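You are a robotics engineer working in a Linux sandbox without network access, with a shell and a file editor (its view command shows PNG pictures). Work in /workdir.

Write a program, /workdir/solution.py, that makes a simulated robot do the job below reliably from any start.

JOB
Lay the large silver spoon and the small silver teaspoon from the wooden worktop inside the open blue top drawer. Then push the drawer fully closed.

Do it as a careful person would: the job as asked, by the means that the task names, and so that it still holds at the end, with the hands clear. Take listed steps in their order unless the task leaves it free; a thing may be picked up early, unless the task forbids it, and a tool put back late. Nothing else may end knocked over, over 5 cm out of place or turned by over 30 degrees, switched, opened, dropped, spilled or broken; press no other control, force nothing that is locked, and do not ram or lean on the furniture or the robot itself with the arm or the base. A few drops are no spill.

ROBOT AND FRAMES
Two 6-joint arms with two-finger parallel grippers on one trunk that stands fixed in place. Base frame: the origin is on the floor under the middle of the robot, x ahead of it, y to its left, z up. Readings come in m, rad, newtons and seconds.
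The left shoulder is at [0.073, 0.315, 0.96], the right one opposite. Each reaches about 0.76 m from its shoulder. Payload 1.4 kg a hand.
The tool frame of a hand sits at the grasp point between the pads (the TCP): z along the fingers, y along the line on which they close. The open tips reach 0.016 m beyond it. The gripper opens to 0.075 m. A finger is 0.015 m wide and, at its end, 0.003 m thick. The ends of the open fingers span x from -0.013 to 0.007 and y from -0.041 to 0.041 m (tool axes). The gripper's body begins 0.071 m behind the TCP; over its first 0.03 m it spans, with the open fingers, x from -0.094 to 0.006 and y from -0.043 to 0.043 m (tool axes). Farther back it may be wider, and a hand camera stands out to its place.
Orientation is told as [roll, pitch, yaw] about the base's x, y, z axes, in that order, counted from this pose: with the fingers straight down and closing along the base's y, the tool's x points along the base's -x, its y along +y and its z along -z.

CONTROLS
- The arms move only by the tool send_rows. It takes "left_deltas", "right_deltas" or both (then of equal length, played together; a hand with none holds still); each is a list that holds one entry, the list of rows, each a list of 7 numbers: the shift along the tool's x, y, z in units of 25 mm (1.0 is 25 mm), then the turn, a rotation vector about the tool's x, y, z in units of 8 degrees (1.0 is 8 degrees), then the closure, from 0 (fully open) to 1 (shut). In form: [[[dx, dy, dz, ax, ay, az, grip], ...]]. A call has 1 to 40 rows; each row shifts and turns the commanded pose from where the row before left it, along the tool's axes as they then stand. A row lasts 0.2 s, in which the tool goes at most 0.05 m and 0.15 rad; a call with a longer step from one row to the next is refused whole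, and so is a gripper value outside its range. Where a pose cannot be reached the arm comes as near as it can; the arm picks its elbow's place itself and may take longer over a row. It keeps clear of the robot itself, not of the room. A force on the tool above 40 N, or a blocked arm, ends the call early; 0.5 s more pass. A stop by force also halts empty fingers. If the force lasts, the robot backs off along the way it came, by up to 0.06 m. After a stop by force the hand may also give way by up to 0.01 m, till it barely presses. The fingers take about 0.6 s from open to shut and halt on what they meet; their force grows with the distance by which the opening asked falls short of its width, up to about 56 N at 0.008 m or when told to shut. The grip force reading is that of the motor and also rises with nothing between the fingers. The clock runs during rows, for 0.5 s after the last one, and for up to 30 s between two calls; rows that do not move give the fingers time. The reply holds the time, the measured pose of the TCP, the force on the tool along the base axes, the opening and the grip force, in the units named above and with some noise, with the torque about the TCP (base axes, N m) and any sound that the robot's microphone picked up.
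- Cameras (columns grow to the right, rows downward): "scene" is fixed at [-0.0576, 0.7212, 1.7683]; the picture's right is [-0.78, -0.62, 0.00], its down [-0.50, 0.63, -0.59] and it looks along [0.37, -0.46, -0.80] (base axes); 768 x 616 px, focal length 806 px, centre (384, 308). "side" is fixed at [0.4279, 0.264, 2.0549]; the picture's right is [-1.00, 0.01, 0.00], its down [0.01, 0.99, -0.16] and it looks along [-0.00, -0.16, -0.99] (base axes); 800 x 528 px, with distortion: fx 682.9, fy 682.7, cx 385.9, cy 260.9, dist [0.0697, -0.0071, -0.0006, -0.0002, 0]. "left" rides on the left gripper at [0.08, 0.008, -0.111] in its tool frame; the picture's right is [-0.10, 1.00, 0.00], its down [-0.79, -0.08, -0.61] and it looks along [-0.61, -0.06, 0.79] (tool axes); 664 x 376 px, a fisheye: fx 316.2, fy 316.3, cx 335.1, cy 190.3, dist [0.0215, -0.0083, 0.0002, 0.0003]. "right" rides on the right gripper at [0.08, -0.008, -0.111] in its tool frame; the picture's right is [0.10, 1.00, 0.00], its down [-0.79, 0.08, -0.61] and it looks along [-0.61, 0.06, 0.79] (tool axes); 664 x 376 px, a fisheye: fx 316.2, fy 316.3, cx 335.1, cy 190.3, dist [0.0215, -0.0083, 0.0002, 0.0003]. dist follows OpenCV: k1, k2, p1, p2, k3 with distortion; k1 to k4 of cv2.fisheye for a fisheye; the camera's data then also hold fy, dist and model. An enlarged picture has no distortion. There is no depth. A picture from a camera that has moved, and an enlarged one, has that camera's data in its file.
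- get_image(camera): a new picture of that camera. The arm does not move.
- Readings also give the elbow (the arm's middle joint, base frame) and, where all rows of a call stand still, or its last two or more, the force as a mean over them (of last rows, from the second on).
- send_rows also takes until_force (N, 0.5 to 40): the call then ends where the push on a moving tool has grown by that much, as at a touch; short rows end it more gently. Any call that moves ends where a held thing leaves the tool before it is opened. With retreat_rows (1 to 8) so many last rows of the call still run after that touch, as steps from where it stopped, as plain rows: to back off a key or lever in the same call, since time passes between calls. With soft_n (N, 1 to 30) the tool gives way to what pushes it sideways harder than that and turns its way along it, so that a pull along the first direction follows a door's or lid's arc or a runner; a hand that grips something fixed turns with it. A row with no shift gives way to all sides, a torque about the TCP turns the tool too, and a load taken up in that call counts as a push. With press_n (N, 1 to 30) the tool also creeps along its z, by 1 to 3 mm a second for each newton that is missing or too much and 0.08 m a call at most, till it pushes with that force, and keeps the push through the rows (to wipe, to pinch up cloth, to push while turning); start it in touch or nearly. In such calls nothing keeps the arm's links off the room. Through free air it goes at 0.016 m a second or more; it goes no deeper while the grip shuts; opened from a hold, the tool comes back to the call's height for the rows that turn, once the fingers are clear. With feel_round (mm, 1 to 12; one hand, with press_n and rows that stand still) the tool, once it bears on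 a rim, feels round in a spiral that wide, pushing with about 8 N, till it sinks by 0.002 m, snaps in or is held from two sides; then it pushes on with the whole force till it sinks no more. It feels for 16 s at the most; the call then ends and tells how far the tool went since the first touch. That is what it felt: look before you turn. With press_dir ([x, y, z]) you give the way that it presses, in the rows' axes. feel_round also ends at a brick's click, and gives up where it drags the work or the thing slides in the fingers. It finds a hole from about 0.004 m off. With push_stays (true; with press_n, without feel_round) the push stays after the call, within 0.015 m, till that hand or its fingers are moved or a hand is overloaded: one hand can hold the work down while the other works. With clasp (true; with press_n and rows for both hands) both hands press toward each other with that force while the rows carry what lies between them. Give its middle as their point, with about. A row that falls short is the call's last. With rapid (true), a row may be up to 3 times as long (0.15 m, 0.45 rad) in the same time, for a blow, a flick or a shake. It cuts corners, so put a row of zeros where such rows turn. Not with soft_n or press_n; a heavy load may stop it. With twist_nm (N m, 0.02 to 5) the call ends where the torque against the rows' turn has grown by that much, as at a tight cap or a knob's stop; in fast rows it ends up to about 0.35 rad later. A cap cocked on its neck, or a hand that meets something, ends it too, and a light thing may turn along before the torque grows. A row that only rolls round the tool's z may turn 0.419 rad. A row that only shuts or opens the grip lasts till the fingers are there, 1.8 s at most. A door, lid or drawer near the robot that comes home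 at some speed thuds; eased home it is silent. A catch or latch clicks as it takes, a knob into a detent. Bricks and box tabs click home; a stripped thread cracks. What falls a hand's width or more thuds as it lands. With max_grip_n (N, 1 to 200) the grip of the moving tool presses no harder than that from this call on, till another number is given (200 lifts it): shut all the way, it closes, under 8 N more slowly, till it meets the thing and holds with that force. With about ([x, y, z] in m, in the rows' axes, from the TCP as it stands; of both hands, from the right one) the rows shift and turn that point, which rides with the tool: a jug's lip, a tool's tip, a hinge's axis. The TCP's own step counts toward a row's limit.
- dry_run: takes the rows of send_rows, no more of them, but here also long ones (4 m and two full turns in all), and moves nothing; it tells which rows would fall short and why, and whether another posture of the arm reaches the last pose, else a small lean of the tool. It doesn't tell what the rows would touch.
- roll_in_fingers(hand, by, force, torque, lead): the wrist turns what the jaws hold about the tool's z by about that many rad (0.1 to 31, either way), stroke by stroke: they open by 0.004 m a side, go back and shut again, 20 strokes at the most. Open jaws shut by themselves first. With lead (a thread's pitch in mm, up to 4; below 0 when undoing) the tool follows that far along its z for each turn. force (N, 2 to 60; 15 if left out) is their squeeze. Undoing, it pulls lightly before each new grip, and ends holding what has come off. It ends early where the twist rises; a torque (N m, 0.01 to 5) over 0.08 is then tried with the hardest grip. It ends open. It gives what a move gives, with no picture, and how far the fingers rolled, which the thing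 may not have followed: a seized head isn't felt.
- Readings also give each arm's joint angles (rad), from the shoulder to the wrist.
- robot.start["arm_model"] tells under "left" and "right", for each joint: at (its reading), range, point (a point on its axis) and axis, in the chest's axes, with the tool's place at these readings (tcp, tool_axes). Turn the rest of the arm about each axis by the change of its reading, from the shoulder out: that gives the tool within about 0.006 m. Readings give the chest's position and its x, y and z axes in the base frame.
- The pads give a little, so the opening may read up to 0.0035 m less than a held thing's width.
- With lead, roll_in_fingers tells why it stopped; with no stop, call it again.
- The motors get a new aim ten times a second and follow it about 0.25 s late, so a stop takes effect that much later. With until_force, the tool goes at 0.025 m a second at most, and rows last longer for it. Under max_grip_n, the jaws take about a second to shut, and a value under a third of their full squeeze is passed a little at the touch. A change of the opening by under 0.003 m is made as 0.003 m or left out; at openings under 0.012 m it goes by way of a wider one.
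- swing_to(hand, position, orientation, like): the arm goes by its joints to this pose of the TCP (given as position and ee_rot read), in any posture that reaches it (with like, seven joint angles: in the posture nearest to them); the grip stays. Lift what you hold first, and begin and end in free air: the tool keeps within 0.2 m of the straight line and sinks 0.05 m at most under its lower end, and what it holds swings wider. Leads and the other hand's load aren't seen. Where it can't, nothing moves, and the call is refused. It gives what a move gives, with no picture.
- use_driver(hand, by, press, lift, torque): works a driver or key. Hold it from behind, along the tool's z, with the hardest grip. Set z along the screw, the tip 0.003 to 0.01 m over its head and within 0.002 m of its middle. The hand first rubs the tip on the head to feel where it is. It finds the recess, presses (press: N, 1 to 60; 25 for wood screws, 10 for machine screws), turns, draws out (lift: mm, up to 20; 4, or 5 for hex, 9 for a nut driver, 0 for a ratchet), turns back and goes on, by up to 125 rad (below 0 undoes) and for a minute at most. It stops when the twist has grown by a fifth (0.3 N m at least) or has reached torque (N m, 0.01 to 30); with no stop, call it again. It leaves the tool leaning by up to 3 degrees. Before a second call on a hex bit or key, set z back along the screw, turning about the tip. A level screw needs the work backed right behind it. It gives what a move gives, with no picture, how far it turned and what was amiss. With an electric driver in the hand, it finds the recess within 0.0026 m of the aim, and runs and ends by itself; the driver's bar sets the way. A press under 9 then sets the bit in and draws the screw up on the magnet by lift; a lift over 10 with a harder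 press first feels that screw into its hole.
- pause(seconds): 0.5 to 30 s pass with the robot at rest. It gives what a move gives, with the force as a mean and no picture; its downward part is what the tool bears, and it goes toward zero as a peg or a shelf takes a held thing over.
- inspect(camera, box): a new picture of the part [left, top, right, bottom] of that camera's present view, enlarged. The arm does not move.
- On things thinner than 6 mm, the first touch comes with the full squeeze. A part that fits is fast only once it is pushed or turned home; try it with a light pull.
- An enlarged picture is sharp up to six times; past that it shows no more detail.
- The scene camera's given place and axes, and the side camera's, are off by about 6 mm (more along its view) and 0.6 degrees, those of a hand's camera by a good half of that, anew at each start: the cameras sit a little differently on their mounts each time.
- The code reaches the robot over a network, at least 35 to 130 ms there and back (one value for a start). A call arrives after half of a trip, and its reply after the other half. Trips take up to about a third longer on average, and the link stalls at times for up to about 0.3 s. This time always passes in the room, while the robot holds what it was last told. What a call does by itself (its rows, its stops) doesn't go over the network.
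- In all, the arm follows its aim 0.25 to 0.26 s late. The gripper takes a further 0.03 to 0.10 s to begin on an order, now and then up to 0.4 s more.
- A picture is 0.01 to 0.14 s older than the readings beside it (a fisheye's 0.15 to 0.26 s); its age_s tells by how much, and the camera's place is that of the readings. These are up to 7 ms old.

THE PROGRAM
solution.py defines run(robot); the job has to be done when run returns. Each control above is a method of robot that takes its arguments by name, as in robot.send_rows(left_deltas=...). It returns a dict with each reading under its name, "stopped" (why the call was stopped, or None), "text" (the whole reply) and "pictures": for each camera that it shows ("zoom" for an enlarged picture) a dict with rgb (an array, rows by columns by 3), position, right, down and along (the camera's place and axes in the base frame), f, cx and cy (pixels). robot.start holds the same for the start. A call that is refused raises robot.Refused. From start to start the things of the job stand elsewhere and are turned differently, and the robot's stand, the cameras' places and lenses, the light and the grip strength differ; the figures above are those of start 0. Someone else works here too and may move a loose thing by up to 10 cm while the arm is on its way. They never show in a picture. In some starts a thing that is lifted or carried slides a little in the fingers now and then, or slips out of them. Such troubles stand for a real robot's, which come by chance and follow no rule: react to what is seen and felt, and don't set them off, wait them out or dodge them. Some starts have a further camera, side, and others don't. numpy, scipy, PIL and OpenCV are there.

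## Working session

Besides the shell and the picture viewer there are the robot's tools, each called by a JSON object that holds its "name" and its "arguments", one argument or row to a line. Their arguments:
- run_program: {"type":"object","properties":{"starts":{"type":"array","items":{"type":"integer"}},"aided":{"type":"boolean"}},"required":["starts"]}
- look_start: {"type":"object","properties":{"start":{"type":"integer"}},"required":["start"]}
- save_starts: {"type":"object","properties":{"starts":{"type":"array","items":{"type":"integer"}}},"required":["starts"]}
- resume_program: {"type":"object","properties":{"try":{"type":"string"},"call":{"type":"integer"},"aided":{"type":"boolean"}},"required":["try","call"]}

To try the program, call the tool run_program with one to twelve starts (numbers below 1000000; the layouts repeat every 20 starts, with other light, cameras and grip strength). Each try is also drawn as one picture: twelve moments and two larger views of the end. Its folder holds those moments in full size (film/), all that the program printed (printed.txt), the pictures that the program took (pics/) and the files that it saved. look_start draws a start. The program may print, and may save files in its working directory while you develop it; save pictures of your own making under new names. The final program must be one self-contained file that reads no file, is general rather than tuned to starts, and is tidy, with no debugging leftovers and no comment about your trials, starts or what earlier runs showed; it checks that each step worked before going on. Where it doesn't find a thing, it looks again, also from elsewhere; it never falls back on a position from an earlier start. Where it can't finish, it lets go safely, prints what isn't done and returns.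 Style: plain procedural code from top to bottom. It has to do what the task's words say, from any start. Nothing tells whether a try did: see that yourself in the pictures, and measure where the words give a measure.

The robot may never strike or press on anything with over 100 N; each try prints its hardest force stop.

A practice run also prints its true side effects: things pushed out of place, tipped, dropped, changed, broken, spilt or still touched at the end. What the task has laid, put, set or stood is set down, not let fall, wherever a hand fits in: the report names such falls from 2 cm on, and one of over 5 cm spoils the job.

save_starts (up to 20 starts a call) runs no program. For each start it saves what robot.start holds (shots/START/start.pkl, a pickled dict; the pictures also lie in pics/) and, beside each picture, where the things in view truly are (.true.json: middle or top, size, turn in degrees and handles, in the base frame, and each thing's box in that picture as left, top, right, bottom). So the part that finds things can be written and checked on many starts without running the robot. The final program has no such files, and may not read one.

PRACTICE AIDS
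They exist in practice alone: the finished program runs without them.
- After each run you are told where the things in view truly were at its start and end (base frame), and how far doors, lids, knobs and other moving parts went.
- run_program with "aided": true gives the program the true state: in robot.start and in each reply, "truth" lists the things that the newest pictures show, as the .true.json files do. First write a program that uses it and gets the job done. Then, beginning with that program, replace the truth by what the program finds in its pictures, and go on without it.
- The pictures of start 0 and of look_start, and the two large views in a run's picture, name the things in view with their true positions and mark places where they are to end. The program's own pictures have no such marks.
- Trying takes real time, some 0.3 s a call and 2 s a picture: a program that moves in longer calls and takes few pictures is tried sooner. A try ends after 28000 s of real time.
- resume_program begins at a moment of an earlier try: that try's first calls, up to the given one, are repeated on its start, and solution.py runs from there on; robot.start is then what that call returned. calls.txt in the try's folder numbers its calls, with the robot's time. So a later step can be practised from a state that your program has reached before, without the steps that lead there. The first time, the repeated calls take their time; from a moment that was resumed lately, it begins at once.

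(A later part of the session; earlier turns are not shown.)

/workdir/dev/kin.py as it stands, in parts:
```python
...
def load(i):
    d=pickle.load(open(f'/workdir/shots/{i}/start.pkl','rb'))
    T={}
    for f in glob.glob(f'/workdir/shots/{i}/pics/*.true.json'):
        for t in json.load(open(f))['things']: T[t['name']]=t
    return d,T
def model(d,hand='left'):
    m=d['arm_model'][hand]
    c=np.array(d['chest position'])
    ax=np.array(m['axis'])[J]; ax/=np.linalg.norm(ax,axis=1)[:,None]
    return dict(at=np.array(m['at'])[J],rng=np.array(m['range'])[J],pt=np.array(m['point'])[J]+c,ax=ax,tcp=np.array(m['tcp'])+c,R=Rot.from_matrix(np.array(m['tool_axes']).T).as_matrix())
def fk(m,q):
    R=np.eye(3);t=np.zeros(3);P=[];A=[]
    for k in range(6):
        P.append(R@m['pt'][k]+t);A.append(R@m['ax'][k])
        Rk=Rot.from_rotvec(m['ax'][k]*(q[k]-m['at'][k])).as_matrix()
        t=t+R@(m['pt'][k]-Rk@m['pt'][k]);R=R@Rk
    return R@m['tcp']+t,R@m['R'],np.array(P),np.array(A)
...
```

View /workdir/dev/a.png

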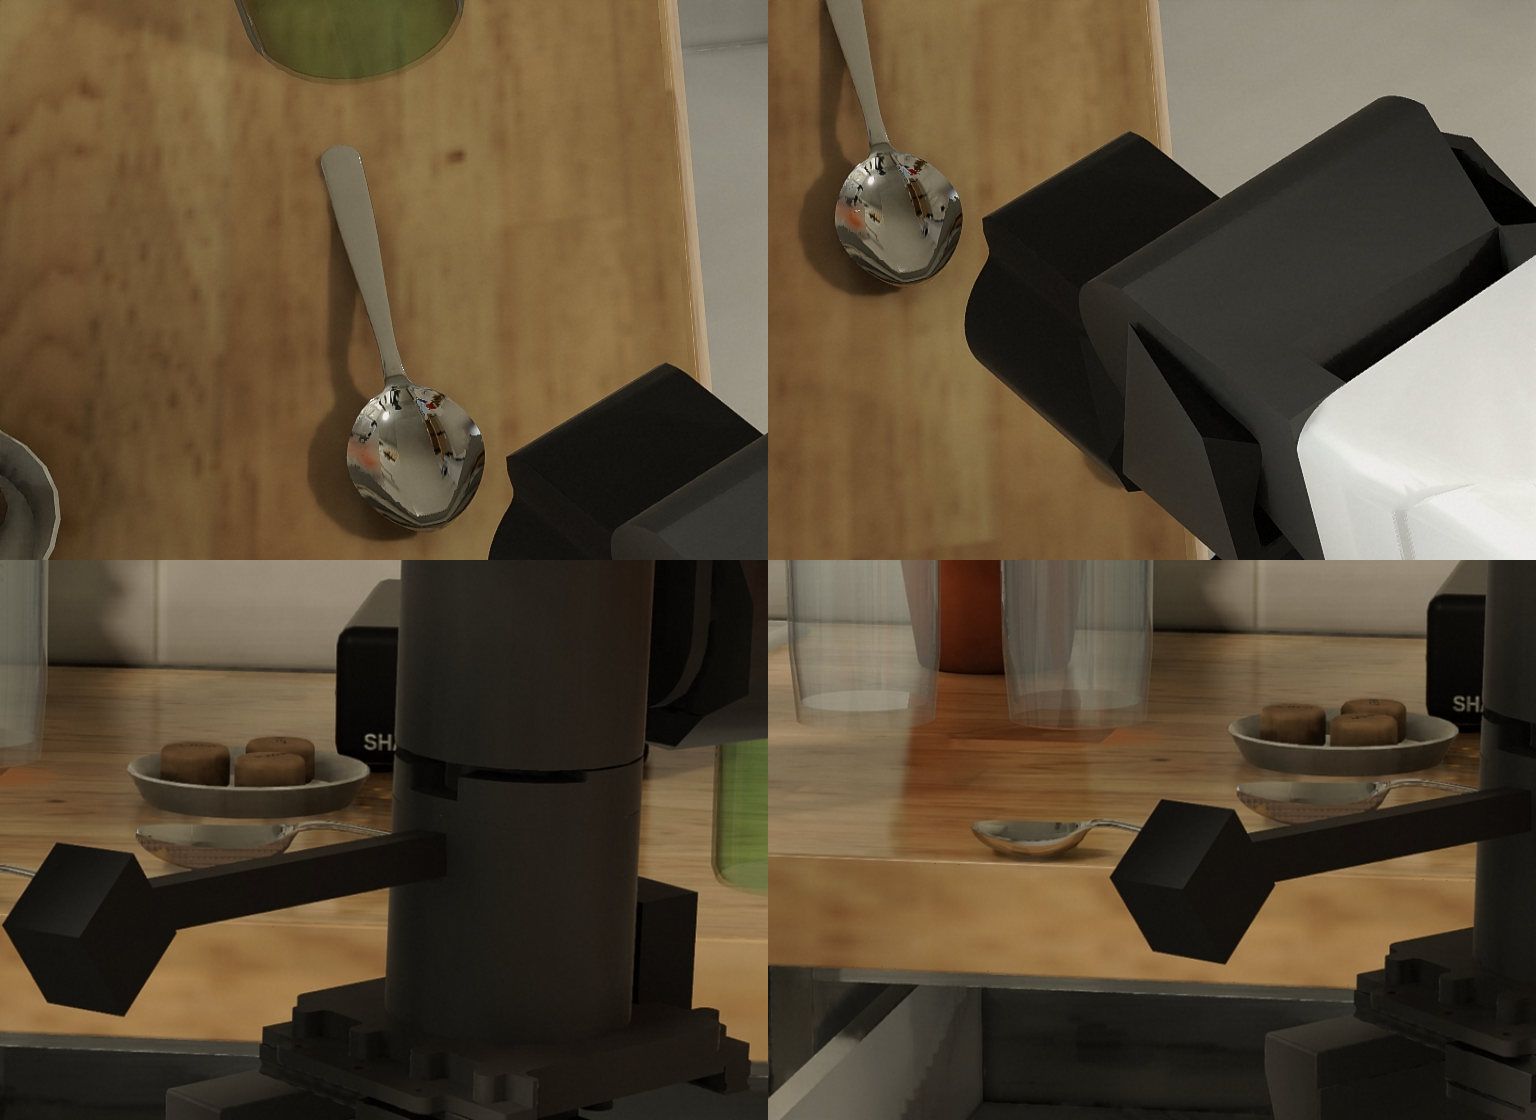

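View /workdir/dev/b.png

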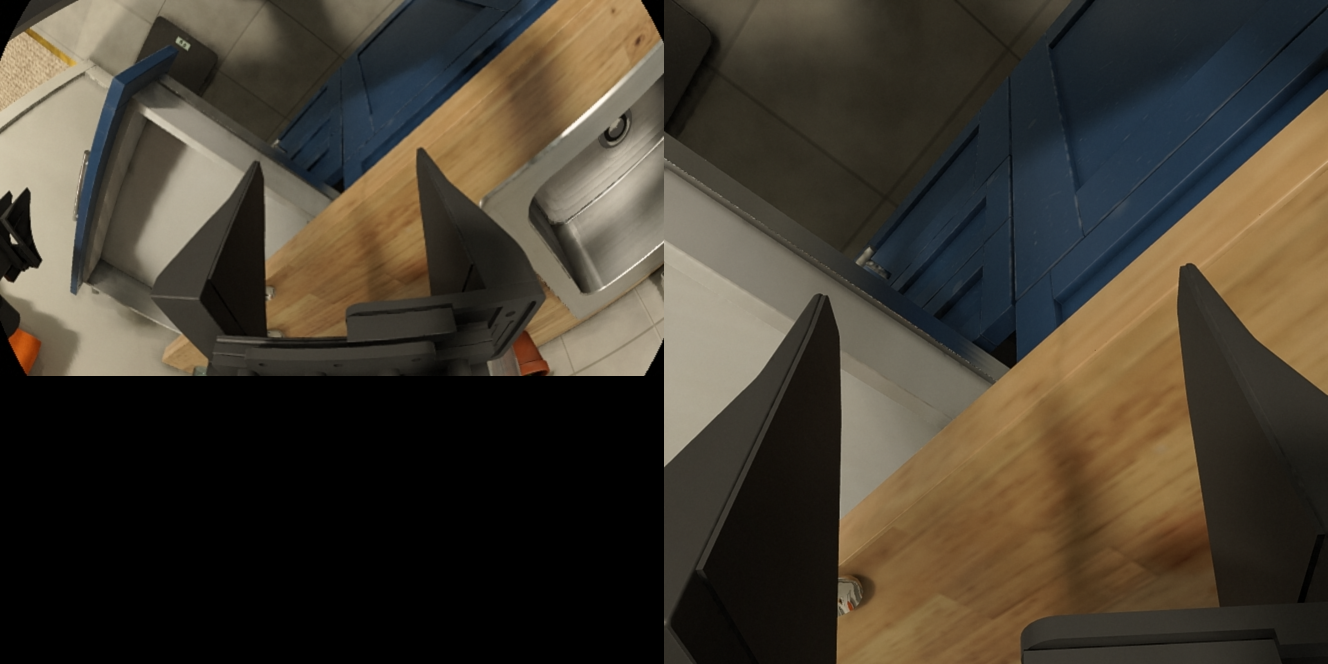

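```bash
cd /workdir; cat > dev/ik.py <<'EOF'
import numpy as np
from kin import *
BASE=np.array([0.06,0.30,0.96]); L1,L2,L3=0.264,0.2523,0.074
LO=np.array([-2.583,-1.536,0.035,-1.536,0.035,-2.059]); HI=np.array([3.019,2.059,3.054,1.536,3.107,2.059])
def ori(yaw,pitch,roll=0):
    return Rot.from_euler('ZXY',np.stack(np.broadcast_arrays(yaw,roll,-np.asarray(pitch)),-1)).as_matrix()@np.diag([-1.,1,-1])
def ik(p,R):
    x,y,z=R[...,0],R[...,1],R[...,2]
    w5=p-0.1662*z-0.044*x-BASE
    az=np.arctan2(w5[...,1],w5[...,0])
    e=np.stack([np.cos(az),np.sin(az),0*az],-1); n=np.stack([-np.sin(az),np.cos(az),0*az],-1)
    ze=(z*e).sum(-1); a3=np.arctan2(ze,z[...,2])%(2*np.pi)
    q5=np.pi/2+np.arcsin(np.clip((z*n).sum(-1),-1,1))
    r=np.hypot(w5[...,0],w5[...,1])-0.02-L3*np.sin(a3); h=w5[...,2]-L3*np.cos(a3)
    D=np.hypot(r,h)
    bend=np.arccos(np.clip((D*D-L1*L1-L2*L2)/(2*L1*L2),-1,1))
    q2=np.arctan2(r,h)-np.arctan2(L2*np.sin(bend),L1+L2*np.cos(bend))
    q3=bend+0.2402; q4=a3-q2-q3
    a5=-np.cos(a3)[...,None]*e+np.sin(a3)[...,None]*np.array([0,0,1.])
    q6=np.arctan2((y*a5).sum(-1)*-1,-(x*a5).sum(-1))
    return np.stack([-az,q2,q3,q4,q5,q6],-1),L1+L2-D
if __name__=='__main__':
    np.set_printoptions(precision=3,suppress=True,linewidth=200)
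    d,T=load(0); m=model(d)
    rng=np.random.default_rng(0)
    for k in range(4):
        q=np.array([0,0.5,1.2,0.5,1.57,0])+rng.uniform(-.6,.6,6)
        p,R,_,_=fk(m,q); print(q,ik(p,R))
    for i in range(20):
        d,T=load(i)
        for n in ['spoon','teaspoon']:
            t=T[n]; c=np.array(t['centre']); a=np.radians(t['yaw']); u=np.array([np.cos(a),np.sin(a),0]); L=t['size'][0]
            out=[]
            for s in [0.3,0.15,0.05,-0.1,-0.2,-0.4]:
                g=c+u*s*L; 
                res=[]
                for dy in [0,20]:
                    best=99
                    for th in range(0,85,1):
                        yaws=np.array([a+f+np.radians(e) for f in (0,np.pi) for e in (-dy,0,dy)])
                        R=ori(yaws,np.radians(th)); p=np.array([g[0],g[1],0.913])-0.016*R[...,2]
                        q,sl=ik(p,R)
                        if np.any((sl>0.008)&np.all((q>LO+.05)&(q<HI-.05),-1)): best=th;break
                    res.append(best)
                out.append('%2d/%2d'%tuple(res))
            print(i,n[:3],'r=%.3f'%np.hypot(*(c-BASE)[:2]),'rel yaw %4d'%((np.degrees(a-np.arctan2(*(c-BASE)[1::-1]))+180)%360-180),'  '.join(out))
EOF
cd dev; python3 ik.py
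```

```text
[ 0.164  0.224  0.649 -0.08   1.946  0.495] (array([ 0.164,  0.223,  0.651, -0.081,  1.946,  0.496]), np.float64(0.010824364220736404))
[ 0.128  0.775  1.252  1.022  1.949 -0.597] (array([ 0.128,  0.775,  1.253,  1.021,  1.949, -0.597]), np.float64(0.06480275829471177))
[ 0.429 -0.06   1.476  0.111  2.006  0.05 ] (array([ 0.428, -0.06 ,  1.477,  0.11 ,  2.005,  0.05 ]), np.float64(0.09549868928150052))
[-0.24   0.407  0.634  0.049  1.775  0.177] (array([-0.241,  0.407,  0.635,  0.048,  1.774,  0.177]), np.float64(0.010030067424224631))
0 spo r=0.525 rel yaw  115 26/18  30/21  32/22  36/25  38/27  43/31
0 tea r=0.494 rel yaw  137  6/ 0   9/ 0  12/ 0  17/15  20/18  25/22
1 spo r=0.542 rel yaw  123 25/19  30/23  33/25  37/29  40/31  45/36
1 tea r=0.518 rel yaw  -30 28/26  24/22  21/19  16/16  13/13   7/ 7
2 spo r=0.487 rel yaw  166  1/ 0   5/ 5   9/ 9  15/15  19/19  27/27
2 tea r=0.520 rel yaw  153 10/10  15/14  18/17  22/21  25/24  31/29
3 spo r=0.578 rel yaw  153 22/20  27/25  31/29  37/34  40/38  48/45
3 tea r=0.620 rel yaw  -28 51/47  47/43  44/41  40/37  38/34  32/29
4 spo r=0.523 rel yaw  -72 47/30  46/27  47/26  49/24  99/23  99/21
4 tea r=0.494 rel yaw  137  6/ 0   9/ 0  12/ 0  17/15  20/18  25/22
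5 spo r=0.492 rel yaw  136  3/ 0   8/ 0  12/ 0  18/16  21/19  29/25
5 tea r=0.520 rel yaw  153 10/10  15/14  18/17  22/21  25/24  31/29
6 spo r=0.493 rel yaw  152  2/ 1   7/ 7  11/11  17/16  21/20  29/27
6 tea r=0.496 rel yaw  -15 22/22  18/18  15/15  11/11   7/ 7   3/ 2
7 spo r=0.565 rel yaw  132 27/22  32/26  35/29  40/33  43/35  49/41
7 tea r=0.494 rel yaw  137  6/ 0   9/ 0  12/ 0  17/15  20/18  25/22
8 spo r=0.477 rel yaw  139  0/ 0   4/ 0   7/ 0  13/13  17/16  25/22
8 tea r=0.475 rel yaw  -38 18/16  13/13  10/10   6/ 5   4/ 0   0/ 0
9 spo r=0.643 rel yaw  -16 58/57  51/50  47/46  41/40  38/36  30/29
9 tea r=0.688 rel yaw  149 53/47  57/51  60/53  65/58  68/61  77/68
10 spo r=0.610 rel yaw  -54 64/50  61/46  59/44  56/41  54/39  51/35
10 tea r=0.471 rel yaw  -71  0/ 0   0/ 0   0/ 0   0/ 0   0/ 0   0/ 0
11 spo r=0.613 rel yaw  -32 54/49  48/43  45/40  39/35  36/32  29/26
11 tea r=0.610 rel yaw  157 31/29  35/33  38/36  42/40  45/42  51/48
12 spo r=0.705 rel yaw  162 48/46  54/52  58/56  66/63  72/68  99/84
12 tea r=0.565 rel yaw  155 21/20  25/24  28/26  32/30  35/33  40/38
13 spo r=0.576 rel yaw  -51 51/41  47/37  44/35  40/31  37/29  31/24
13 tea r=0.611 rel yaw  131 45/35  48/38  50/40  53/43  56/45  60/49
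14 spo r=0.375 rel yaw  131  0/ 0   0/ 0   0/ 0   0/ 0   0/ 0   0/ 0
14 tea r=0.428 rel yaw  -35  6/ 5   2/ 1   0/ 0   0/ 0   0/ 0   0/ 0
15 spo r=0.599 rel yaw  -34 51/45  45/40  42/37  37/32  33/29  26/23
15 tea r=0.586 rel yaw  151 27/25  31/29  34/31  38/35  41/37  46/43
16 spo r=0.583 rel yaw  132 33/27  38/30  41/33  45/37  48/40  54/45
16 tea r=0.418 rel yaw   65  0/ 0   0/ 0   0/ 0   0/ 0   0/ 0   0/ 0
17 spo r=0.726 rel yaw  -21 99/99  78/72  71/66  63/59  59/55  50/47
17 tea r=0.587 rel yaw -115 73/39  69/40  68/41  67/43  67/44  68/46
18 spo r=0.516 rel yaw  -35 31/28  25/23  21/20  15/15  11/11   4/ 0
18 tea r=0.494 rel yaw  137  6/ 0   9/ 0  12/ 0  17/15  20/18  25/22
19 spo r=0.600 rel yaw  163 25/24  30/29  34/33  40/39  44/43  52/51
19 tea r=0.551 rel yaw  144 20/18  24/22  27/24  31/28  34/30  39/35
```

```bash
cd /workdir; cat > dev/lib0.py <<'EOF'
import numpy as np, pickle, time, cv2
from scipy.spatial.transform import Rotation as Rot
np.set_printoptions(precision=4,suppress=True,linewidth=200)
R0=np.diag([-1.,1,-1])
def ori(yaw,pitch,roll=0):
    return Rot.from_euler('ZXY',[yaw,roll,-pitch]).as_matrix()@R0
def pose(r,h='left'):
    return np.array(r[h+'_position']),Rot.from_euler('xyz',r[h+'_ee_rot']).as_matrix()@R0
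def truth(r): return {t['name']:t for t in r['truth']}
class A: pass
def init(robot):
    A.robot=robot; A.r=robot.start; A.p,A.R=pose(A.r); A.g=0.0
def rows_to(p,R,step=0.03,turn=0.1,g=None):
    if g is not None: A.g=g
    rv=Rot.from_matrix(A.R.T@R).as_rotvec()
    n=max(1,int(np.ceil(max(np.linalg.norm(p-A.p)/step,np.linalg.norm(rv)/turn))))
    rows=[]
    for k in range(n):
        Rk=A.R@Rot.from_rotvec(rv*k/n).as_matrix()
        rows.append([*(Rk.T@(p-A.p)/n/0.025),*(rv/n/np.radians(8)),A.g])
    A.p,A.R=np.array(p,float),R
    return [[float(v) for v in r] for r in rows]
def show(tag):
    p,R=pose(A.r)
    print(tag,'t',A.r['t'],'p',p,'err mm',np.round((p-A.p)*1000,1),'deg',np.round(np.degrees(Rot.from_matrix(R@A.R.T).as_rotvec()),1),'F',A.r['left_contact_force'],'o',A.r['left_opening'],A.r['left_grasp_force'],A.r['stopped'] or '')
def go(p,R,tag='',step=0.03,turn=0.1,g=None,hold=0,**kw):
    rows=rows_to(np.array(p,float),R,step,turn,g)+[[0,0,0,0,0,0,A.g]]*hold
    A.r=A.robot.send_rows(left_deltas=[rows],**kw); show(tag); return A.r
EOF
cat dev/lib0.py > solution.py; cat >> solution.py <<'EOF'
def run(robot):
    init(robot); T=truth(robot.start)
    t=T['spoon']; c=np.array(t['centre']); a=np.radians(t['yaw']); u=np.array([np.cos(a),np.sin(a),0])
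    yaw=a if u[0]>0 else a-np.pi
    R=ori(yaw,np.radians(42))
    go(A.p+[0,0,0.12],A.R,'up')
    g=c+0.0*u; g[2]=0.96
    go(g+[0,0,0.04]-0.03*R[:,2],R,'over')
    print(A.r['text'])
    robot.get_image(camera='left'); robot.get_image(camera='scene')
    go(A.p,R,'still',hold=2)
    go(g,R,'low',g=0.55)
    robot.get_image(camera='left')
    for k in range(8): go(A.p+0.001*R[:,1],R,'y+')
    for k in range(8): go(A.p-0.001*R[:,1],R,'y-')
    for k in range(16): go(A.p-[0,0,0.004],R,'z-',hold=2)
    robot.get_image(camera='left'); robot.get_image(camera='scene')
    for k in range(5): go(A.p+[0,0,0.004],R,'z+',hold=2)
    go(A.p+[0,0,0.03],R,'z+')
    r=go(A.p-[0,0,0.06],R,'until',step=0.003,until_force=5); print(r['text'])
    go(A.p,R,'still',hold=2)
    print(truth(robot.get_image(camera='left'))['spoon'])
    go(A.p,R,'close',g=1); print(A.r['text'])
    print(truth(robot.get_image(camera='left'))['spoon'])
    go(A.p+[0,0,0.05],R,'lift')
    print(truth(robot.get_image(camera='left'))['spoon']); robot.get_image(camera='scene')
EOF
```

```text
(no output)
```

{"name": "run_program", "arguments": {
  "starts": [3],
  "aided": true
}}

```text
start 3: the program ran to its end; ended at 51 s after 55 calls; force stops 0; side effects: none; picture: runs/003_start3/film.png
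truly, at the start (base frame, m): spoon middle [0.634, 0.229, 0.919], turned 146.0 degrees; top shake counter drawer inside top [0.64, 0.027, 0.76], turned -45.0 degrees; teaspoon middle [0.648, 0.104, 0.917], turned -47.0 degrees; top shake counter drawer middle [0.593, -0.02, 0.778], slid to 0.32 (shut 0.0, open 0.475); gym towel middle [0.543, -0.465, 1.132], its own corners [[0.639, -0.363, 1.019], [0.444, -0.546, 1.032], [0.455, -0.564, 1.026], [0.645, -0.38, 1.037]], 12% lying open; shaker cup middle [0.622, 0.481, 0.985], turned 135.0 degrees; whey tablet middle [0.73, 0.281, 0.922], turned 135.0 degrees; shaker lid middle [0.622, 0.481, 1.077], turned 135.0 degrees; whey tablet middle [0.74, 0.243, 0.922], turned -175.0 degrees; whey tablet dish middle [0.746, 0.265, 0.917], turned 135.0 degrees
truly, at the end (base frame, m): spoon middle [0.67, 0.144, 0.919], turned 143.0 degrees; top shake counter drawer inside top [0.64, 0.027, 0.76], turned -45.0 degrees; teaspoon middle [0.648, 0.104, 0.917], turned -47.0 degrees; top shake counter drawer middle [0.593, -0.02, 0.778], slid to 0.32 (shut 0.0, open 0.475); whey tablet middle [0.74, 0.243, 0.922], turned -175.0 degrees; whey tablet middle [0.73, 0.281, 0.922], turned 135.0 degrees; whey tablet dish middle [0.746, 0.265, 0.917], turned 135.0 degrees; whey tablet middle [0.768, 0.271, 0.922], turned -125.0 degrees; shaker cup middle [0.707, 0.424, 0.985], turned 135.0 degrees; shaker lid middle [0.707, 0.424, 1.077], turned 135.0 degrees; shake mixer power switch middle [0.878, 0.267, 0.978], slid to 0.0 (shut 0.0, open 0.016); soda bottle middle [0.813, 0.007, 1.01], turned 135.0 degrees; shake mixer middle [0.933, 0.311, 0.94], turned -45.0 degrees; gym towel middle [0.543, -0.465, 1.132], its own corners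 [[0.639, -0.363, 1.019], [0.444, -0.546, 1.032], [0.455, -0.564, 1.026], [0.645, -0.38, 1.037]], 12% lying open; shake mixer cup holder middle [0.947, 0.325, 0.98], turned to -0.0 degrees (shut 0.0, open 360.0); pot of basil middle [0.764, 0.594, 1.035], turned 135.0 degrees
truly, parts that move: top shake counter drawer slides from 0 (shut) to 475 (open) mm: 320 at the start, 320 to 320 on the way, 320 at the end; shake mixer power switch slides from 0 (shut) to 16 (open) mm: 0 at the start, 0 to 0 on the way, 0 at the end; shake mixer cup holder turns from 0 (shut) to 360 (open) degrees: -0 at the start, -0 to -0 on the way, -0 at the end
-0.09, -0.03]
left_opening: 0.0342
left_grasp_force: 0.0
left_joint angles: [0.052, 0.806, 0.0, 0.944, 0.726, 1.22, -0.414]
left_elbow: [0.2699, 0.289, 1.143]
right_position: [0.3984, -0.3037, 0.8841]
right_ee_rot: [-0.007, -0.005, -0.002]
right_contact_force: [-0.4, 0.2, -0.7]
right_moment: [0.02, -0.02, 0.0]
right_opening: 0.075
right_grasp_force: 0.1
right_joint angles: [-0.007, 0.468, 0.0, 1.628, 1.042, 1.578, -0.005]
right_elbow: [0.1991, -0.301, 1.196]
left joints allow a turn about the tool's z of: [1.571, -2.443]
chest position: [-0.0001, 0.0, 0.96]
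chest axes: [[1.0, 0.0, 0.0], [0.0, 1.0, 0.0], [0.0, 0.0, 1.0]]
stopped in row 4 (left hand): the force on the tool changed by as much as was asked; the commanded pose now lies on the row's line, as far along as the tool got
still t 49.0 p [0.6339 0.23   0.9529] err mm [-0.1  1.  66.9] deg [-0.2 -0.5  0.3] F [-7.2, 1.0, -1.4] o 0.0342 0.0 
{'name': 'spoon', 'centre': [0.67, 0.144, 0.919], 'size': [0.189, 0.039, 0.018], 'yaw': 143.0, 'tilt': 17, 'foot_top_z': [0.904, 0.934], 'handles': [[0.691, 0.129, 0.919]]}
close t 50.1 p [0.634  0.2299 0.9529] err mm [ 0.   0.9 66.9] deg [-0.2 -0.5  0.3] F [-4.7, 0.5, -1.4] o 0.0 40.9 
t: 50.1
left_position: [0.634, 0.2299, 0.9529]
left_ee_rot: [0.003, -0.742, -0.591]
left_contact_force: [-4.7, 0.5, -1.4]
left_mean force: [-3.91, 0.18, -0.89]
left_moment: [-0.02, -0.04, 0.0]
left_opening: 0.0
left_grasp_force: 40.9
left_joint angles: [0.052, 0.808, 0.0, 0.918, 0.747, 1.22, -0.415]
left_elbow: [0.271, 0.2889, 1.142]
right_position: [0.3984, -0.3037, 0.8841]
right_ee_rot: [-0.007, -0.005, -0.002]
right_contact_force: [-0.2, 0.7, -0.6]
right_mean force: [-0.25, 0.02, -0.15]
right_moment: [0.01, -0.01, 0.02]
right_opening: 0.075
right_grasp_force: 0.0
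right_joint angles: [-0.007, 0.468, 0.0, 1.628, 1.042, 1.578, -0.005]
right_elbow: [0.1991, -0.301, 1.196]
left joints allow a turn about the tool's z of: [1.571, -2.443]
chest position: [-0.0001, 0.0, 0.96]
chest axes: [[1.0, 0.0, 0.0], [0.0, 1.0, 0.0], [0.0, 0.0, 1.0]]
{'name': 'spoon', 'centre': [0.67, 0.144, 0.919], 'size': [0.189, 0.039, 0.018], 'yaw': 143.0, 'tilt': 17, 'foot_top_z': [0.904, 0.934], 'handles': [[0.691, 0.129, 0.919]]}
lift t 51.1 p [0.6352 0.2302 1.0048] err mm [ 1.2  1.2 68.8] deg [-0.2 -0.8  0.2] F [-12.1, 1.3, -4.2] o 0.0 41.0 
{'name': 'spoon', 'centre': [0.67, 0.144, 0.919], 'size': [0.189, 0.039, 0.018], 'yaw': 143.0, 'tilt': 17, 'foot_top_z': [0.904, 0.934], 'handles': [[0.691, 0.129, 0.919]]}
```

```bash
cd /workdir; grep -E "err mm" runs/003_start3/printed.txt | cut -c1-200; ls runs/003_start3/pics
```

```text
up t 1.6 p [0.3004 0.2461 0.9998] err mm [-1.1  0.4 -5.3] deg [ 0.2  0.9 -0.1] F [-1.3, 1.5, -3.4] o 0.075 0.1 
over t 4.4 p [0.6187 0.2395 1.0246] err mm [ 1.3 -0.7  2.3] deg [ 0.1 -0.4  0.3] F [12.0, -0.9, 5.8] o 0.075 0.1 
still t 5.8 p [0.6184 0.2402 1.0207] err mm [ 1.  -0.  -1.6] deg [0.1 0.  0.5] F [-1.4, 0.2, -1.2] o 0.075 0.0 
low t 7.0 p [0.6343 0.23   0.9609] err mm [0.3 1.  0.9] deg [0.1 0.1 0. ] F [-2.8, -0.1, 0.7] o 0.0342 0.0 
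y+ t 7.9 p [0.6343 0.2305 0.9607] err mm [-0.3  0.7  0.7] deg [0.1 0.1 0.1] F [-6.2, 0.1, -1.2] o 0.0342 0.1 
y+ t 8.7 p [0.6345 0.2318 0.9607] err mm [-0.6  1.1  0.7] deg [0.1 0.1 0.2] F [-8.4, 0.5, -3.1] o 0.0342 0.1 
y+ t 9.5 p [0.6345 0.2316 0.9607] err mm [-1.2  0.1  0.7] deg [0.1 0.1 0.2] F [-4.6, 0.2, -1.9] o 0.0342 0.0 
y+ t 10.3 p [0.6345 0.2317 0.9608] err mm [-1.7 -0.6  0.8] deg [0.1 0.1 0.2] F [-3.9, 0.0, -1.2] o 0.0342 0.1 
y+ t 11.1 p [0.6358 0.233  0.963 ] err mm [-1.  -0.1  3. ] deg [ 0.  -0.3  0.3] F [-7.4, -0.1, -3.3] o 0.0342 0.0 
y+ t 11.9 p [0.637  0.2337 0.9658] err mm [-0.4 -0.3  5.8] deg [ 0.1 -0.5  0.3] F [-10.0, 0.7, -3.4] o 0.0342 0.0 
y+ t 12.9 p [0.6369 0.2342 0.9663] err mm [-1.  -0.6  6.3] deg [ 0.1 -0.5  0.3] F [-9.3, 0.1, -2.5] o 0.0342 0.1 
y+ t 13.7 p [0.6382 0.2344 0.9652] err mm [-0.3 -1.2  5.2] deg [ 0.2 -0.4  0.4] F [-8.0, 0.2, -1.1] o 0.0342 0.0 
y- t 14.5 p [0.6382 0.2342 0.9652] err mm [ 0.3 -0.6  5.2] deg [ 0.2 -0.4  0.4] F [-7.5, -0.2, -3.0] o 0.0342 0.0 
y- t 15.3 p [0.6381 0.2339 0.9654] err mm [ 0.7 -0.1  5.4] deg [ 0.2 -0.4  0.4] F [-1.1, 0.0, 0.1] o 0.0342 0.1 
y- t 16.1 p [0.6375 0.2335 0.9644] err mm [0.7 0.4 4.4] deg [ 0.2 -0.3  0.3] F [2.3, -0.1, 1.2] o 0.0342 0.1 
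y- t 16.9 p [0.6365 0.2328 0.9624] err mm [0.3 0.5 2.4] deg [0.2 0.  0.2] F [-1.1, -0.9, -0.1] o 0.0342 0.2 
y- t 17.7 p [0.6365 0.2318 0.9618] err mm [0.8 0.3 1.8] deg [0.1 0.  0.2] F [-0.9, -0.3, -0.3] o 0.0342 0.0 
y- t 18.5 p [0.6354 0.2315 0.9581] err mm [ 0.3  0.8 -1.9] deg [0.2 0.4 0.1] F [5.2, -0.2, 1.1] o 0.0342 0.0 
y- t 19.3 p [0.6351 0.2309 0.9582] err mm [ 0.5  1.1 -1.8] deg [0.1 0.4 0. ] F [6.8, -0.1, 1.5] o 0.0342 0.0 
y- t 20.1 p [0.6349 0.2302 0.958 ] err mm [ 0.9  1.2 -2. ] deg [0.1 0.4 0. ] F [5.6, -0.1, 1.7] o 0.0342 0.1 
z- t 21.3 p [0.6338 0.2305 0.949 ] err mm [-0.2  1.5 -7. ] deg [0.2 1.1 0.1] F [8.1, 0.9, 2.2] o 0.0342 0.0 
z- t 22.5 p [0.6334 0.2299 0.9438] err mm [-0.6  0.9 -8.2] deg [0.2 1.2 0. ] F [8.0, -0.5, 0.6] o 0.0342 0.1 
z- t 23.7 p [0.633  0.2299 0.9392] err mm [-1.   0.9 -8.8] deg [0.1 1.1 0. ] F [5.1, 1.4, 0.5] o 0.0342 0.0 
z- t 24.9 p [0.6335 0.2299 0.9388] err mm [-0.5  0.9 -5.2] deg [ 0.1  1.  -0.1] F [5.6, 0.8, 3.5] o 0.0342 0.1 
z- t 26.1 p [0.6335 0.2297 0.9384] err mm [-0.5  0.7 -1.6] deg [0.1 0.6 0. ] F [7.7, 0.9, 3.5] o 0.0342 0.0 
z- t 27.2 p [0.6334 0.2297 0.9381] err mm [-0.6  0.7  2.1] deg [0.1 0.4 0. ] F [7.5, 1.2, 4.2] o 0.0342 0.1 
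z- t 28.4 p [0.6333 0.2297 0.9379] err mm [-0.7  0.7  5.9] deg [0.1 0.2 0. ] F [7.6, 1.2, 6.6] o 0.0342 0.0 
z- t 29.6 p [0.633  0.2298 0.9375] err mm [-1.   0.8  9.5] deg [ 0.1 -0.  -0. ] F [5.6, 0.6, 6.8] o 0.0342 0.2 
z- t 30.8 p [0.6329 0.2299 0.9372] err mm [-1.1  0.9 13.2] deg [ 0.  -0.3 -0. ] F [5.4, 1.5, 6.1] o 0.0342 0.1 
z- t 32.0 p [0.633  0.2299 0.9366] err mm [-1.   0.9 16.6] deg [-0.  -0.6  0.1] F [5.6, 0.8, 7.7] o 0.034 0.1 
z- t 33.2 p [0.6329 0.2299 0.9364] err mm [-1.1  0.9 20.4] deg [-0.1 -0.8  0.1] F [4.7, 1.0, 8.6] o 0.034 0.1 
z- t 34.4 p [0.6328 0.2299 0.9361] err mm [-1.2  0.9 24.1] deg [-0.1 -1.   0.3] F [4.0, 1.3, 9.1] o 0.034 0.0 
z- t 35.6 p [0.6325 0.23   0.9358] err mm [-1.5  1.  27.8] deg [-0.2 -1.5  0.2] F [2.0, 0.3, 9.2] o 0.034 0.0 
z- t 36.8 p [0.6327 0.23   0.9354] err mm [-1.3  1.  31.4] deg [-0.2 -1.5  0.4] F [2.4, 1.1, 11.4] o 0.0339 0.0 
z- t 38.0 p [0.6327 0.23   0.9353] err mm [-1.3  1.  35.3] deg [-0.3 -1.6  0.4] F [0.8, 0.7, 12.8] o 0.0339 0.1 
z- t 39.2 p [0.6326 0.23   0.935 ] err mm [-1.4  1.  39. ] deg [-0.4 -1.8  0.4] F [0.5, 0.4, 12.8] o 0.0339 0.0 
z+ t 40.6 p [0.6325 0.23   0.9352] err mm [-1.5  1.  35.2] deg [-0.4 -1.8  0.4] F [-4.2, 0.6, 10.2] o 0.0339 0.1 
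z+ t 41.8 p [0.6323 0.2299 0.9354] err mm [-1.7  0.9 31.4] deg [-0.4 -1.8  0.4] F [-7.6, 0.6, 7.1] o 0.0339 0.0 
z+ t 43.0 p [0.6322 0.2297 0.9357] err mm [-1.8  0.7 27.7] deg [-0.3 -1.7  0.5] F [-10.7, 0.7, 3.8] o 0.034 0.0 
z+ t 44.2 p [0.6323 0.2297 0.936 ] err mm [-1.7  0.7 24. ] deg [-0.3 -1.7  0.5] F [-12.6, 0.5, 2.5] o 0.0342 0.1 
z+ t 45.4 p [0.6328 0.2299 0.9363] err mm [-1.2  0.9 20.3] deg [-0.3 -1.5  0.5] F [-9.5, 1.2, 2.0] o 0.0342 0.1 
z+ t 46.5 p [0.634  0.2306 0.9495] err mm [0.  1.6 3.5] deg [-0.3 -0.5  0.3] F [-14.1, -0.8, -3.7] o 0.0342 0.0 
until t 47.8 p [0.6335 0.2295 0.9473] err mm [-0.5  0.5 61.3] deg [-0.2 -0.3  0.3] F [-9.3, 0.6, -3.5] o 0.0342 0.0 stopped in row 4 (left hand): the force on the tool changed by as much as was asked;
still t 49.0 p [0.6339 0.23   0.9529] err mm [-0.1  1.  66.9] deg [-0.2 -0.5  0.3] F [-7.2, 1.0, -1.4] o 0.0342 0.0 
close t 50.1 p [0.634  0.2299 0.9529] err mm [ 0.   0.9 66.9] deg [-0.2 -0.5  0.3] F [-4.7, 0.5, -1.4] o 0.0 40.9 
lift t 51.1 p [0.6352 0.2302 1.0048] err mm [ 1.2  1.2 68.8] deg [-0.2 -0.8  0.2] F [-12.1, 1.3, -4.2] o 0.0 41.0 
000_left.json
000_left.png
000_right.json
000_right.png
000_scene.json
000_scene.png
003_left.json
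003_left.png
004_scene.json
004_scene.png
007_left.json
007_left.png
046_left.json
046_left.png
047_scene.json
047_scene.png
057_left.json
057_left.png
059_left.json
059_left.png
062_left.json
062_left.png
063_scene.json
063_scene.png
```

View /workdir/runs/003_start3/film.png

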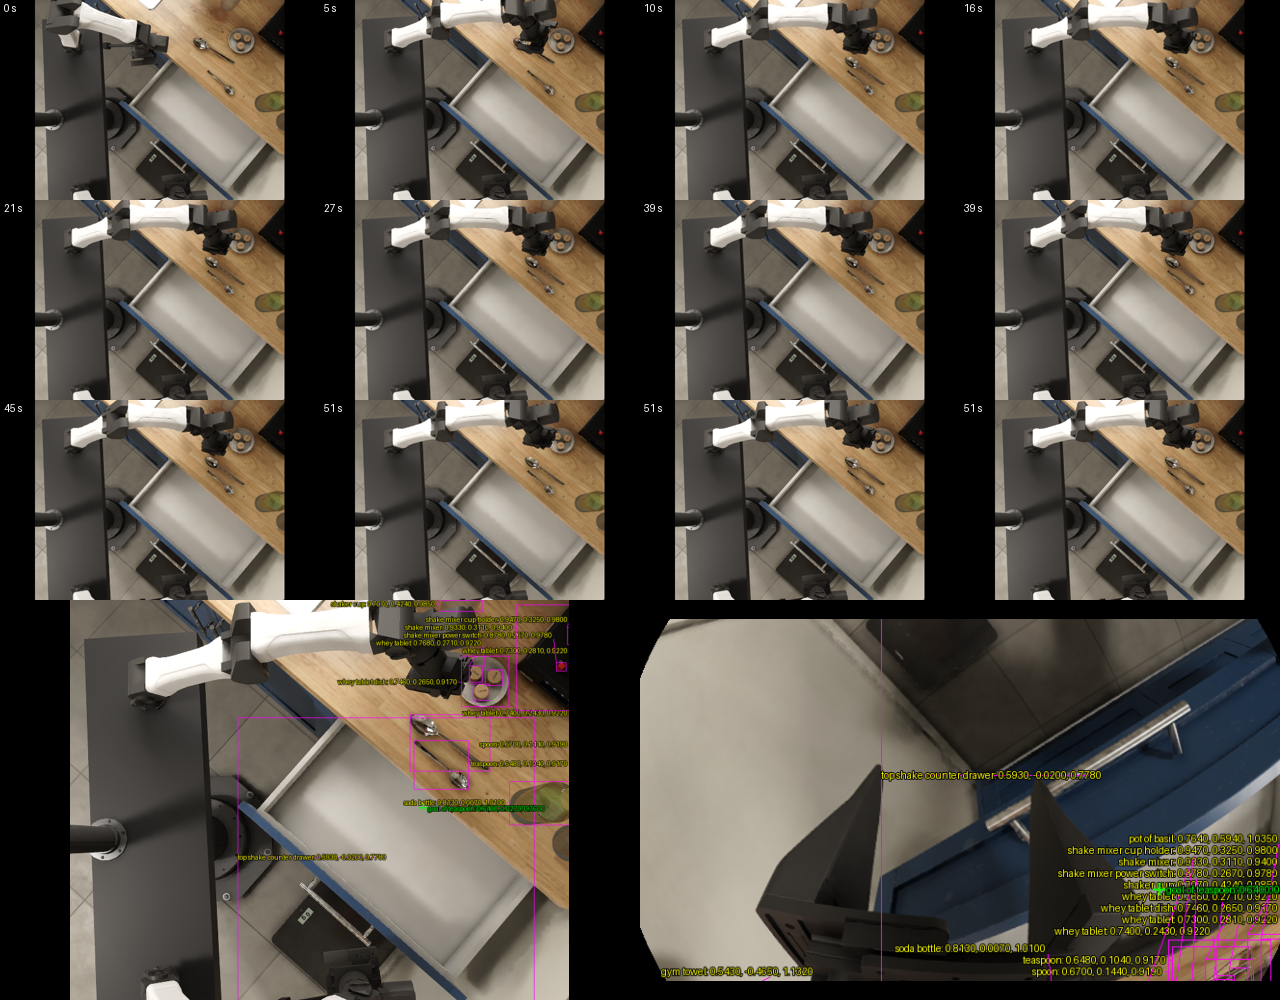

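```bash
cd /workdir; cat > dev/mont.py <<'EOF'
import cv2,numpy as np,sys
def mont(files,out,cols=2,w=664,label=True):
    ims=[]
    for f in files:
        im=cv2.imread(f) if isinstance(f,str) else f
        im=cv2.resize(im,(w,int(round(im.shape[0]*w/im.shape[1]))),interpolation=cv2.INTER_AREA)
        if label and isinstance(f,str): cv2.putText(im,f.split('/')[-1][:-4],(5,18),0,0.55,(0,255,0),1)
        ims.append(im)
    rows=[]
    for k in range(0,len(ims),cols):
        r=ims[k:k+cols]; h=max(i.shape[0] for i in r)
        r=[cv2.copyMakeBorder(i,0,h-i.shape[0],0,0,0) for i in r]+[np.zeros((h,w,3),np.uint8)]*(cols-len(r))
        rows.append(np.hstack(r))
    cv2.imwrite(out,np.vstack(rows))
if __name__=='__main__':
    mont(sys.argv[3:],'/workdir/dev/a.png',int(sys.argv[1]),int(sys.argv[2]))
EOF
p=runs/003_start3/pics; python3 dev/mont.py 2 664 $p/003_left.png $p/007_left.png $p/046_left.png $p/062_left.png
```

```text
(no output)
```

View /workdir/dev/a.png

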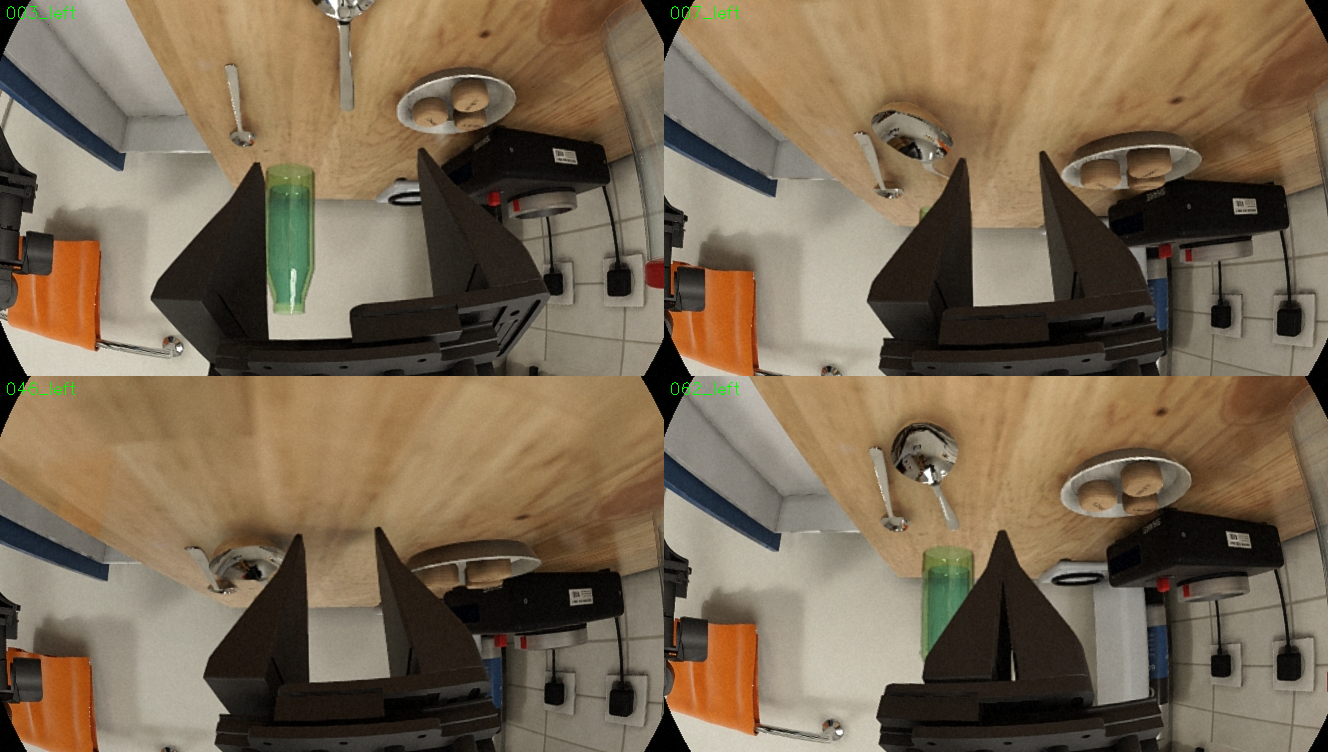

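```bash
cd /workdir; cat > dev/cam.py <<'EOF'
import numpy as np, cv2, json
def loadpic(base):
    c=json.load(open(base+'.json')); c={k:(np.array(v) if isinstance(v,list) else v) for k,v in c.items()}
    c['rgb']=cv2.imread(base+'.png')[:,:,::-1].copy(); return c
def project(c,P):
    d=(np.asarray(P,float)-c['position'])@np.array([c['right'],c['down'],c['along']]).T
    x,y,z=d[...,0],d[...,1],d[...,2]
    if c.get('model')=='fisheye':
        r=np.hypot(x,y)+1e-12; t=np.arctan2(r,z); k=c['dist']; t2=t*t
        s=t*(1+t2*(k[0]+t2*(k[1]+t2*(k[2]+t2*k[3]))))/r
        x,y=x*s,y*s
    else:
        z=np.maximum(z,1e-3); x,y=x/z,y/z
        if 'dist' in c:
            k1,k2,p1,p2,k3=c['dist']; r2=np.minimum(x*x+y*y,2); g=1+r2*(k1+r2*(k2+r2*k3))
            x,y=x*g+2*p1*x*y+p2*(r2+2*x*x),y*g+p1*(r2+2*y*y)+2*p2*x*y
    return np.stack([c['cx']+c['f']*x,c['cy']+c.get('fy',c['f'])*y],-1)
def rays(c,uv):
    uv=np.asarray(uv,float).reshape(-1,1,2)
    K=np.array([[c['f'],0,c['cx']],[0,c.get('fy',c['f']),c['cy']],[0,0,1]])
    if c.get('model')=='fisheye': n=cv2.fisheye.undistortPoints(uv,K,np.array(c['dist'],float))
    else: n=cv2.undistortPoints(uv,K,np.array(c.get('dist',np.zeros(5)),float))
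    n=n.reshape(-1,2)
    return n[:,:1]*c['right']+n[:,1:]*c['down']+c['along']
def hit(c,uv,z):
    d=rays(c,uv); return c['position']+d*((z-c['position'][2])/d[:,2:])
def frame(T):
    t=T['top shake counter drawer']; v=-np.array(t['axis']); v/=np.linalg.norm(v); u=np.array([v[1],-v[0],0])
    o=np.array(t['handles'][0]); o[2]=0
    return o,np.array([u,v,[0,0,1]])
def rect(c,o,B,ur,vr,z,res=0.001):
    U,V=np.meshgrid(np.arange(*ur,res),np.arange(*vr,res)[::-1])
    P=o+np.stack([U,V,U*0+z],-1)@B
    uv=project(c,P).astype(np.float32)
    return cv2.remap(c['rgb'],uv[...,0],uv[...,1],cv2.INTER_LINEAR)
EOF
cd dev; python3 -c "
from cam import *; from kin import *; from mont import mont
d,T=load(3); o,B=frame(T)
ims=[]
for n in ['000_scene','003_left','007_left','062_left']:
    c=loadpic('../runs/003_start3/pics/'+n)
    im=rect(c,o,B,(-0.35,0.35),(0.2,0.7),0.91)[:,:,::-1].copy()
    for P in [[0.634,0.229,0],[0.648,0.104,0],[0.746,0.265,0],[0.67,0.144,0],[0.813,0.007,0]]:
        q=B@(np.array(P)-o); cv2.circle(im,(int((q[0]+.35)*1000),int((0.7-q[1])*1000)),3,(0,255,0),-1)
    cv2.line(im,(0,393),(700,393),(0,255,0))
    ims.append(im)
mont(ims,'a.png',2,700)
"
```

```text
(no output)
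```

View /workdir/dev/a.png

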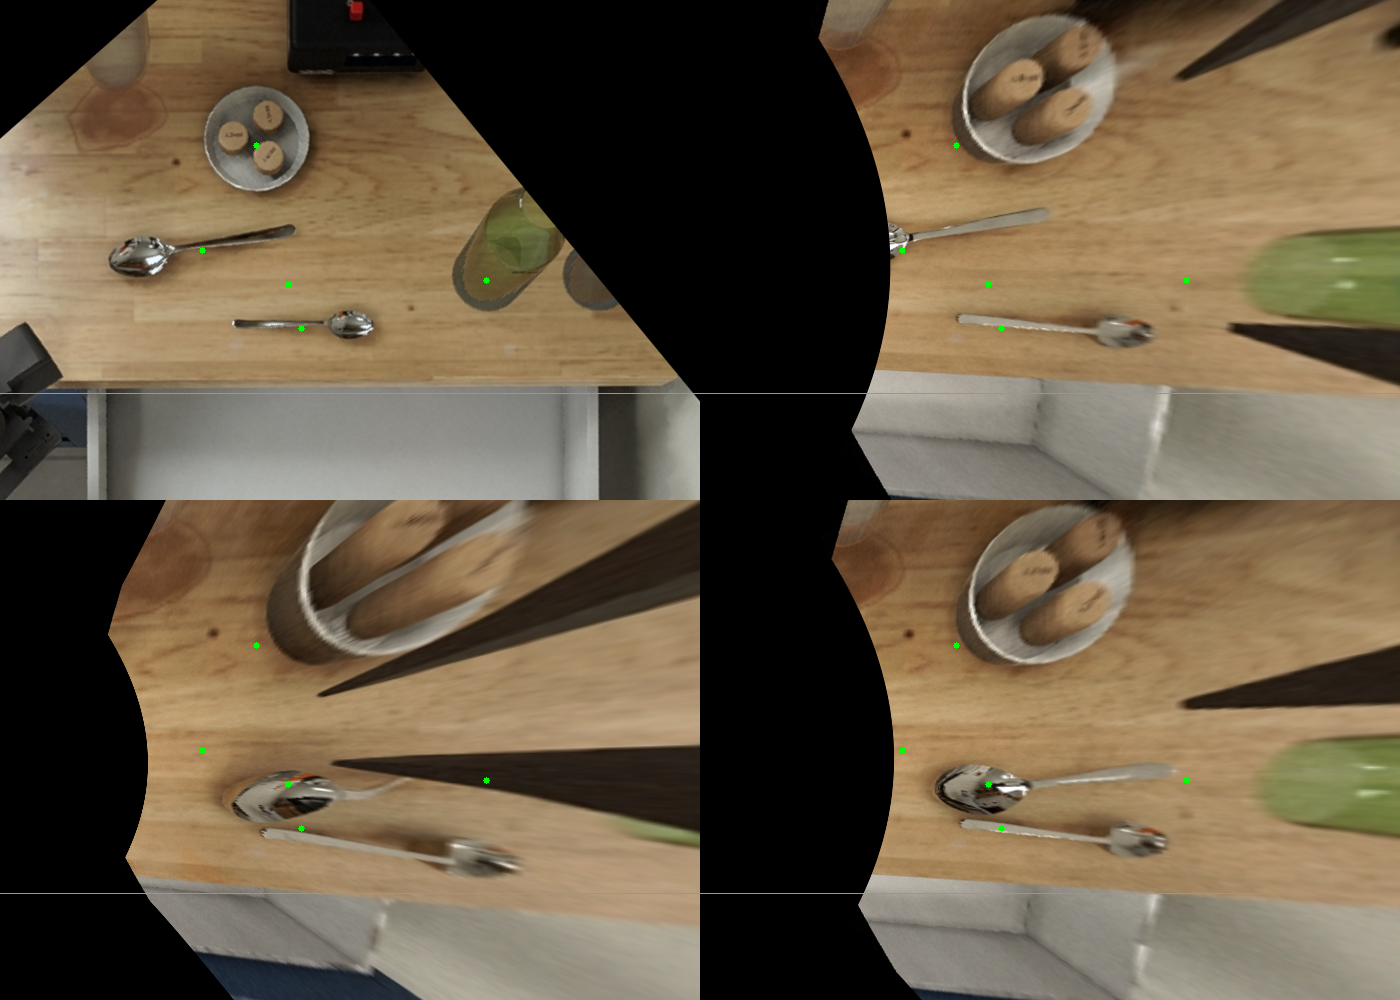

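```bash
cd /workdir/dev; cat > overlay.py <<'EOF'
from cam import *; from kin import *; from mont import mont
import sys
def box(u0,u1,v0,v1,z0,z1):
    c=[[u,v,z] for u in (u0,u1) for v in (v0,v1) for z in (z0,z1)]
    return [(c[a],c[b]) for a in range(8) for b in range(a) if bin(a^b).count('1')==1]
S=box(-1,0.36,0.314,0.9,0.872,0.91)+box(-0.298,0.298,0.034,0.054,0.70,0.855)+[([-0.1,0,0.796],[0.1,0,0.796])]
S+=box(-0.277,-0.2615,0.054,0.32,0.76,0.825)+box(0.2615,0.277,0.054,0.32,0.76,0.825)
def draw(i,cam,crop=None):
    d,T=load(i); o,B=frame(T); c=d['pictures'][cam]
    im=cv2.resize(c['rgb'][:,:,::-1],None,fx=2,fy=2,interpolation=cv2.INTER_CUBIC)
    for a,b in S:
        P=o+np.linspace(a,b,30)@B; uv=project(c,P)*2
        cv2.polylines(im,[np.round(uv*8).astype(np.int32)],False,(0,255,0),1,cv2.LINE_AA,3)
    m=project(c,o+np.array([0,0.15,0.8])@B)*2
    x0=int(np.clip(m[0]-450,0,im.shape[1]-900)); y0=int(np.clip(m[1]-350,0,im.shape[0]-700))
    return im[y0:y0+700,x0:x0+900]
if __name__=='__main__':
    mont([draw(1,'scene'),draw(12,'side'),draw(19,'scene'),draw(17,'side')],'a.png',2,800)
EOF
python3 overlay.py
```

```text
(no output)
```

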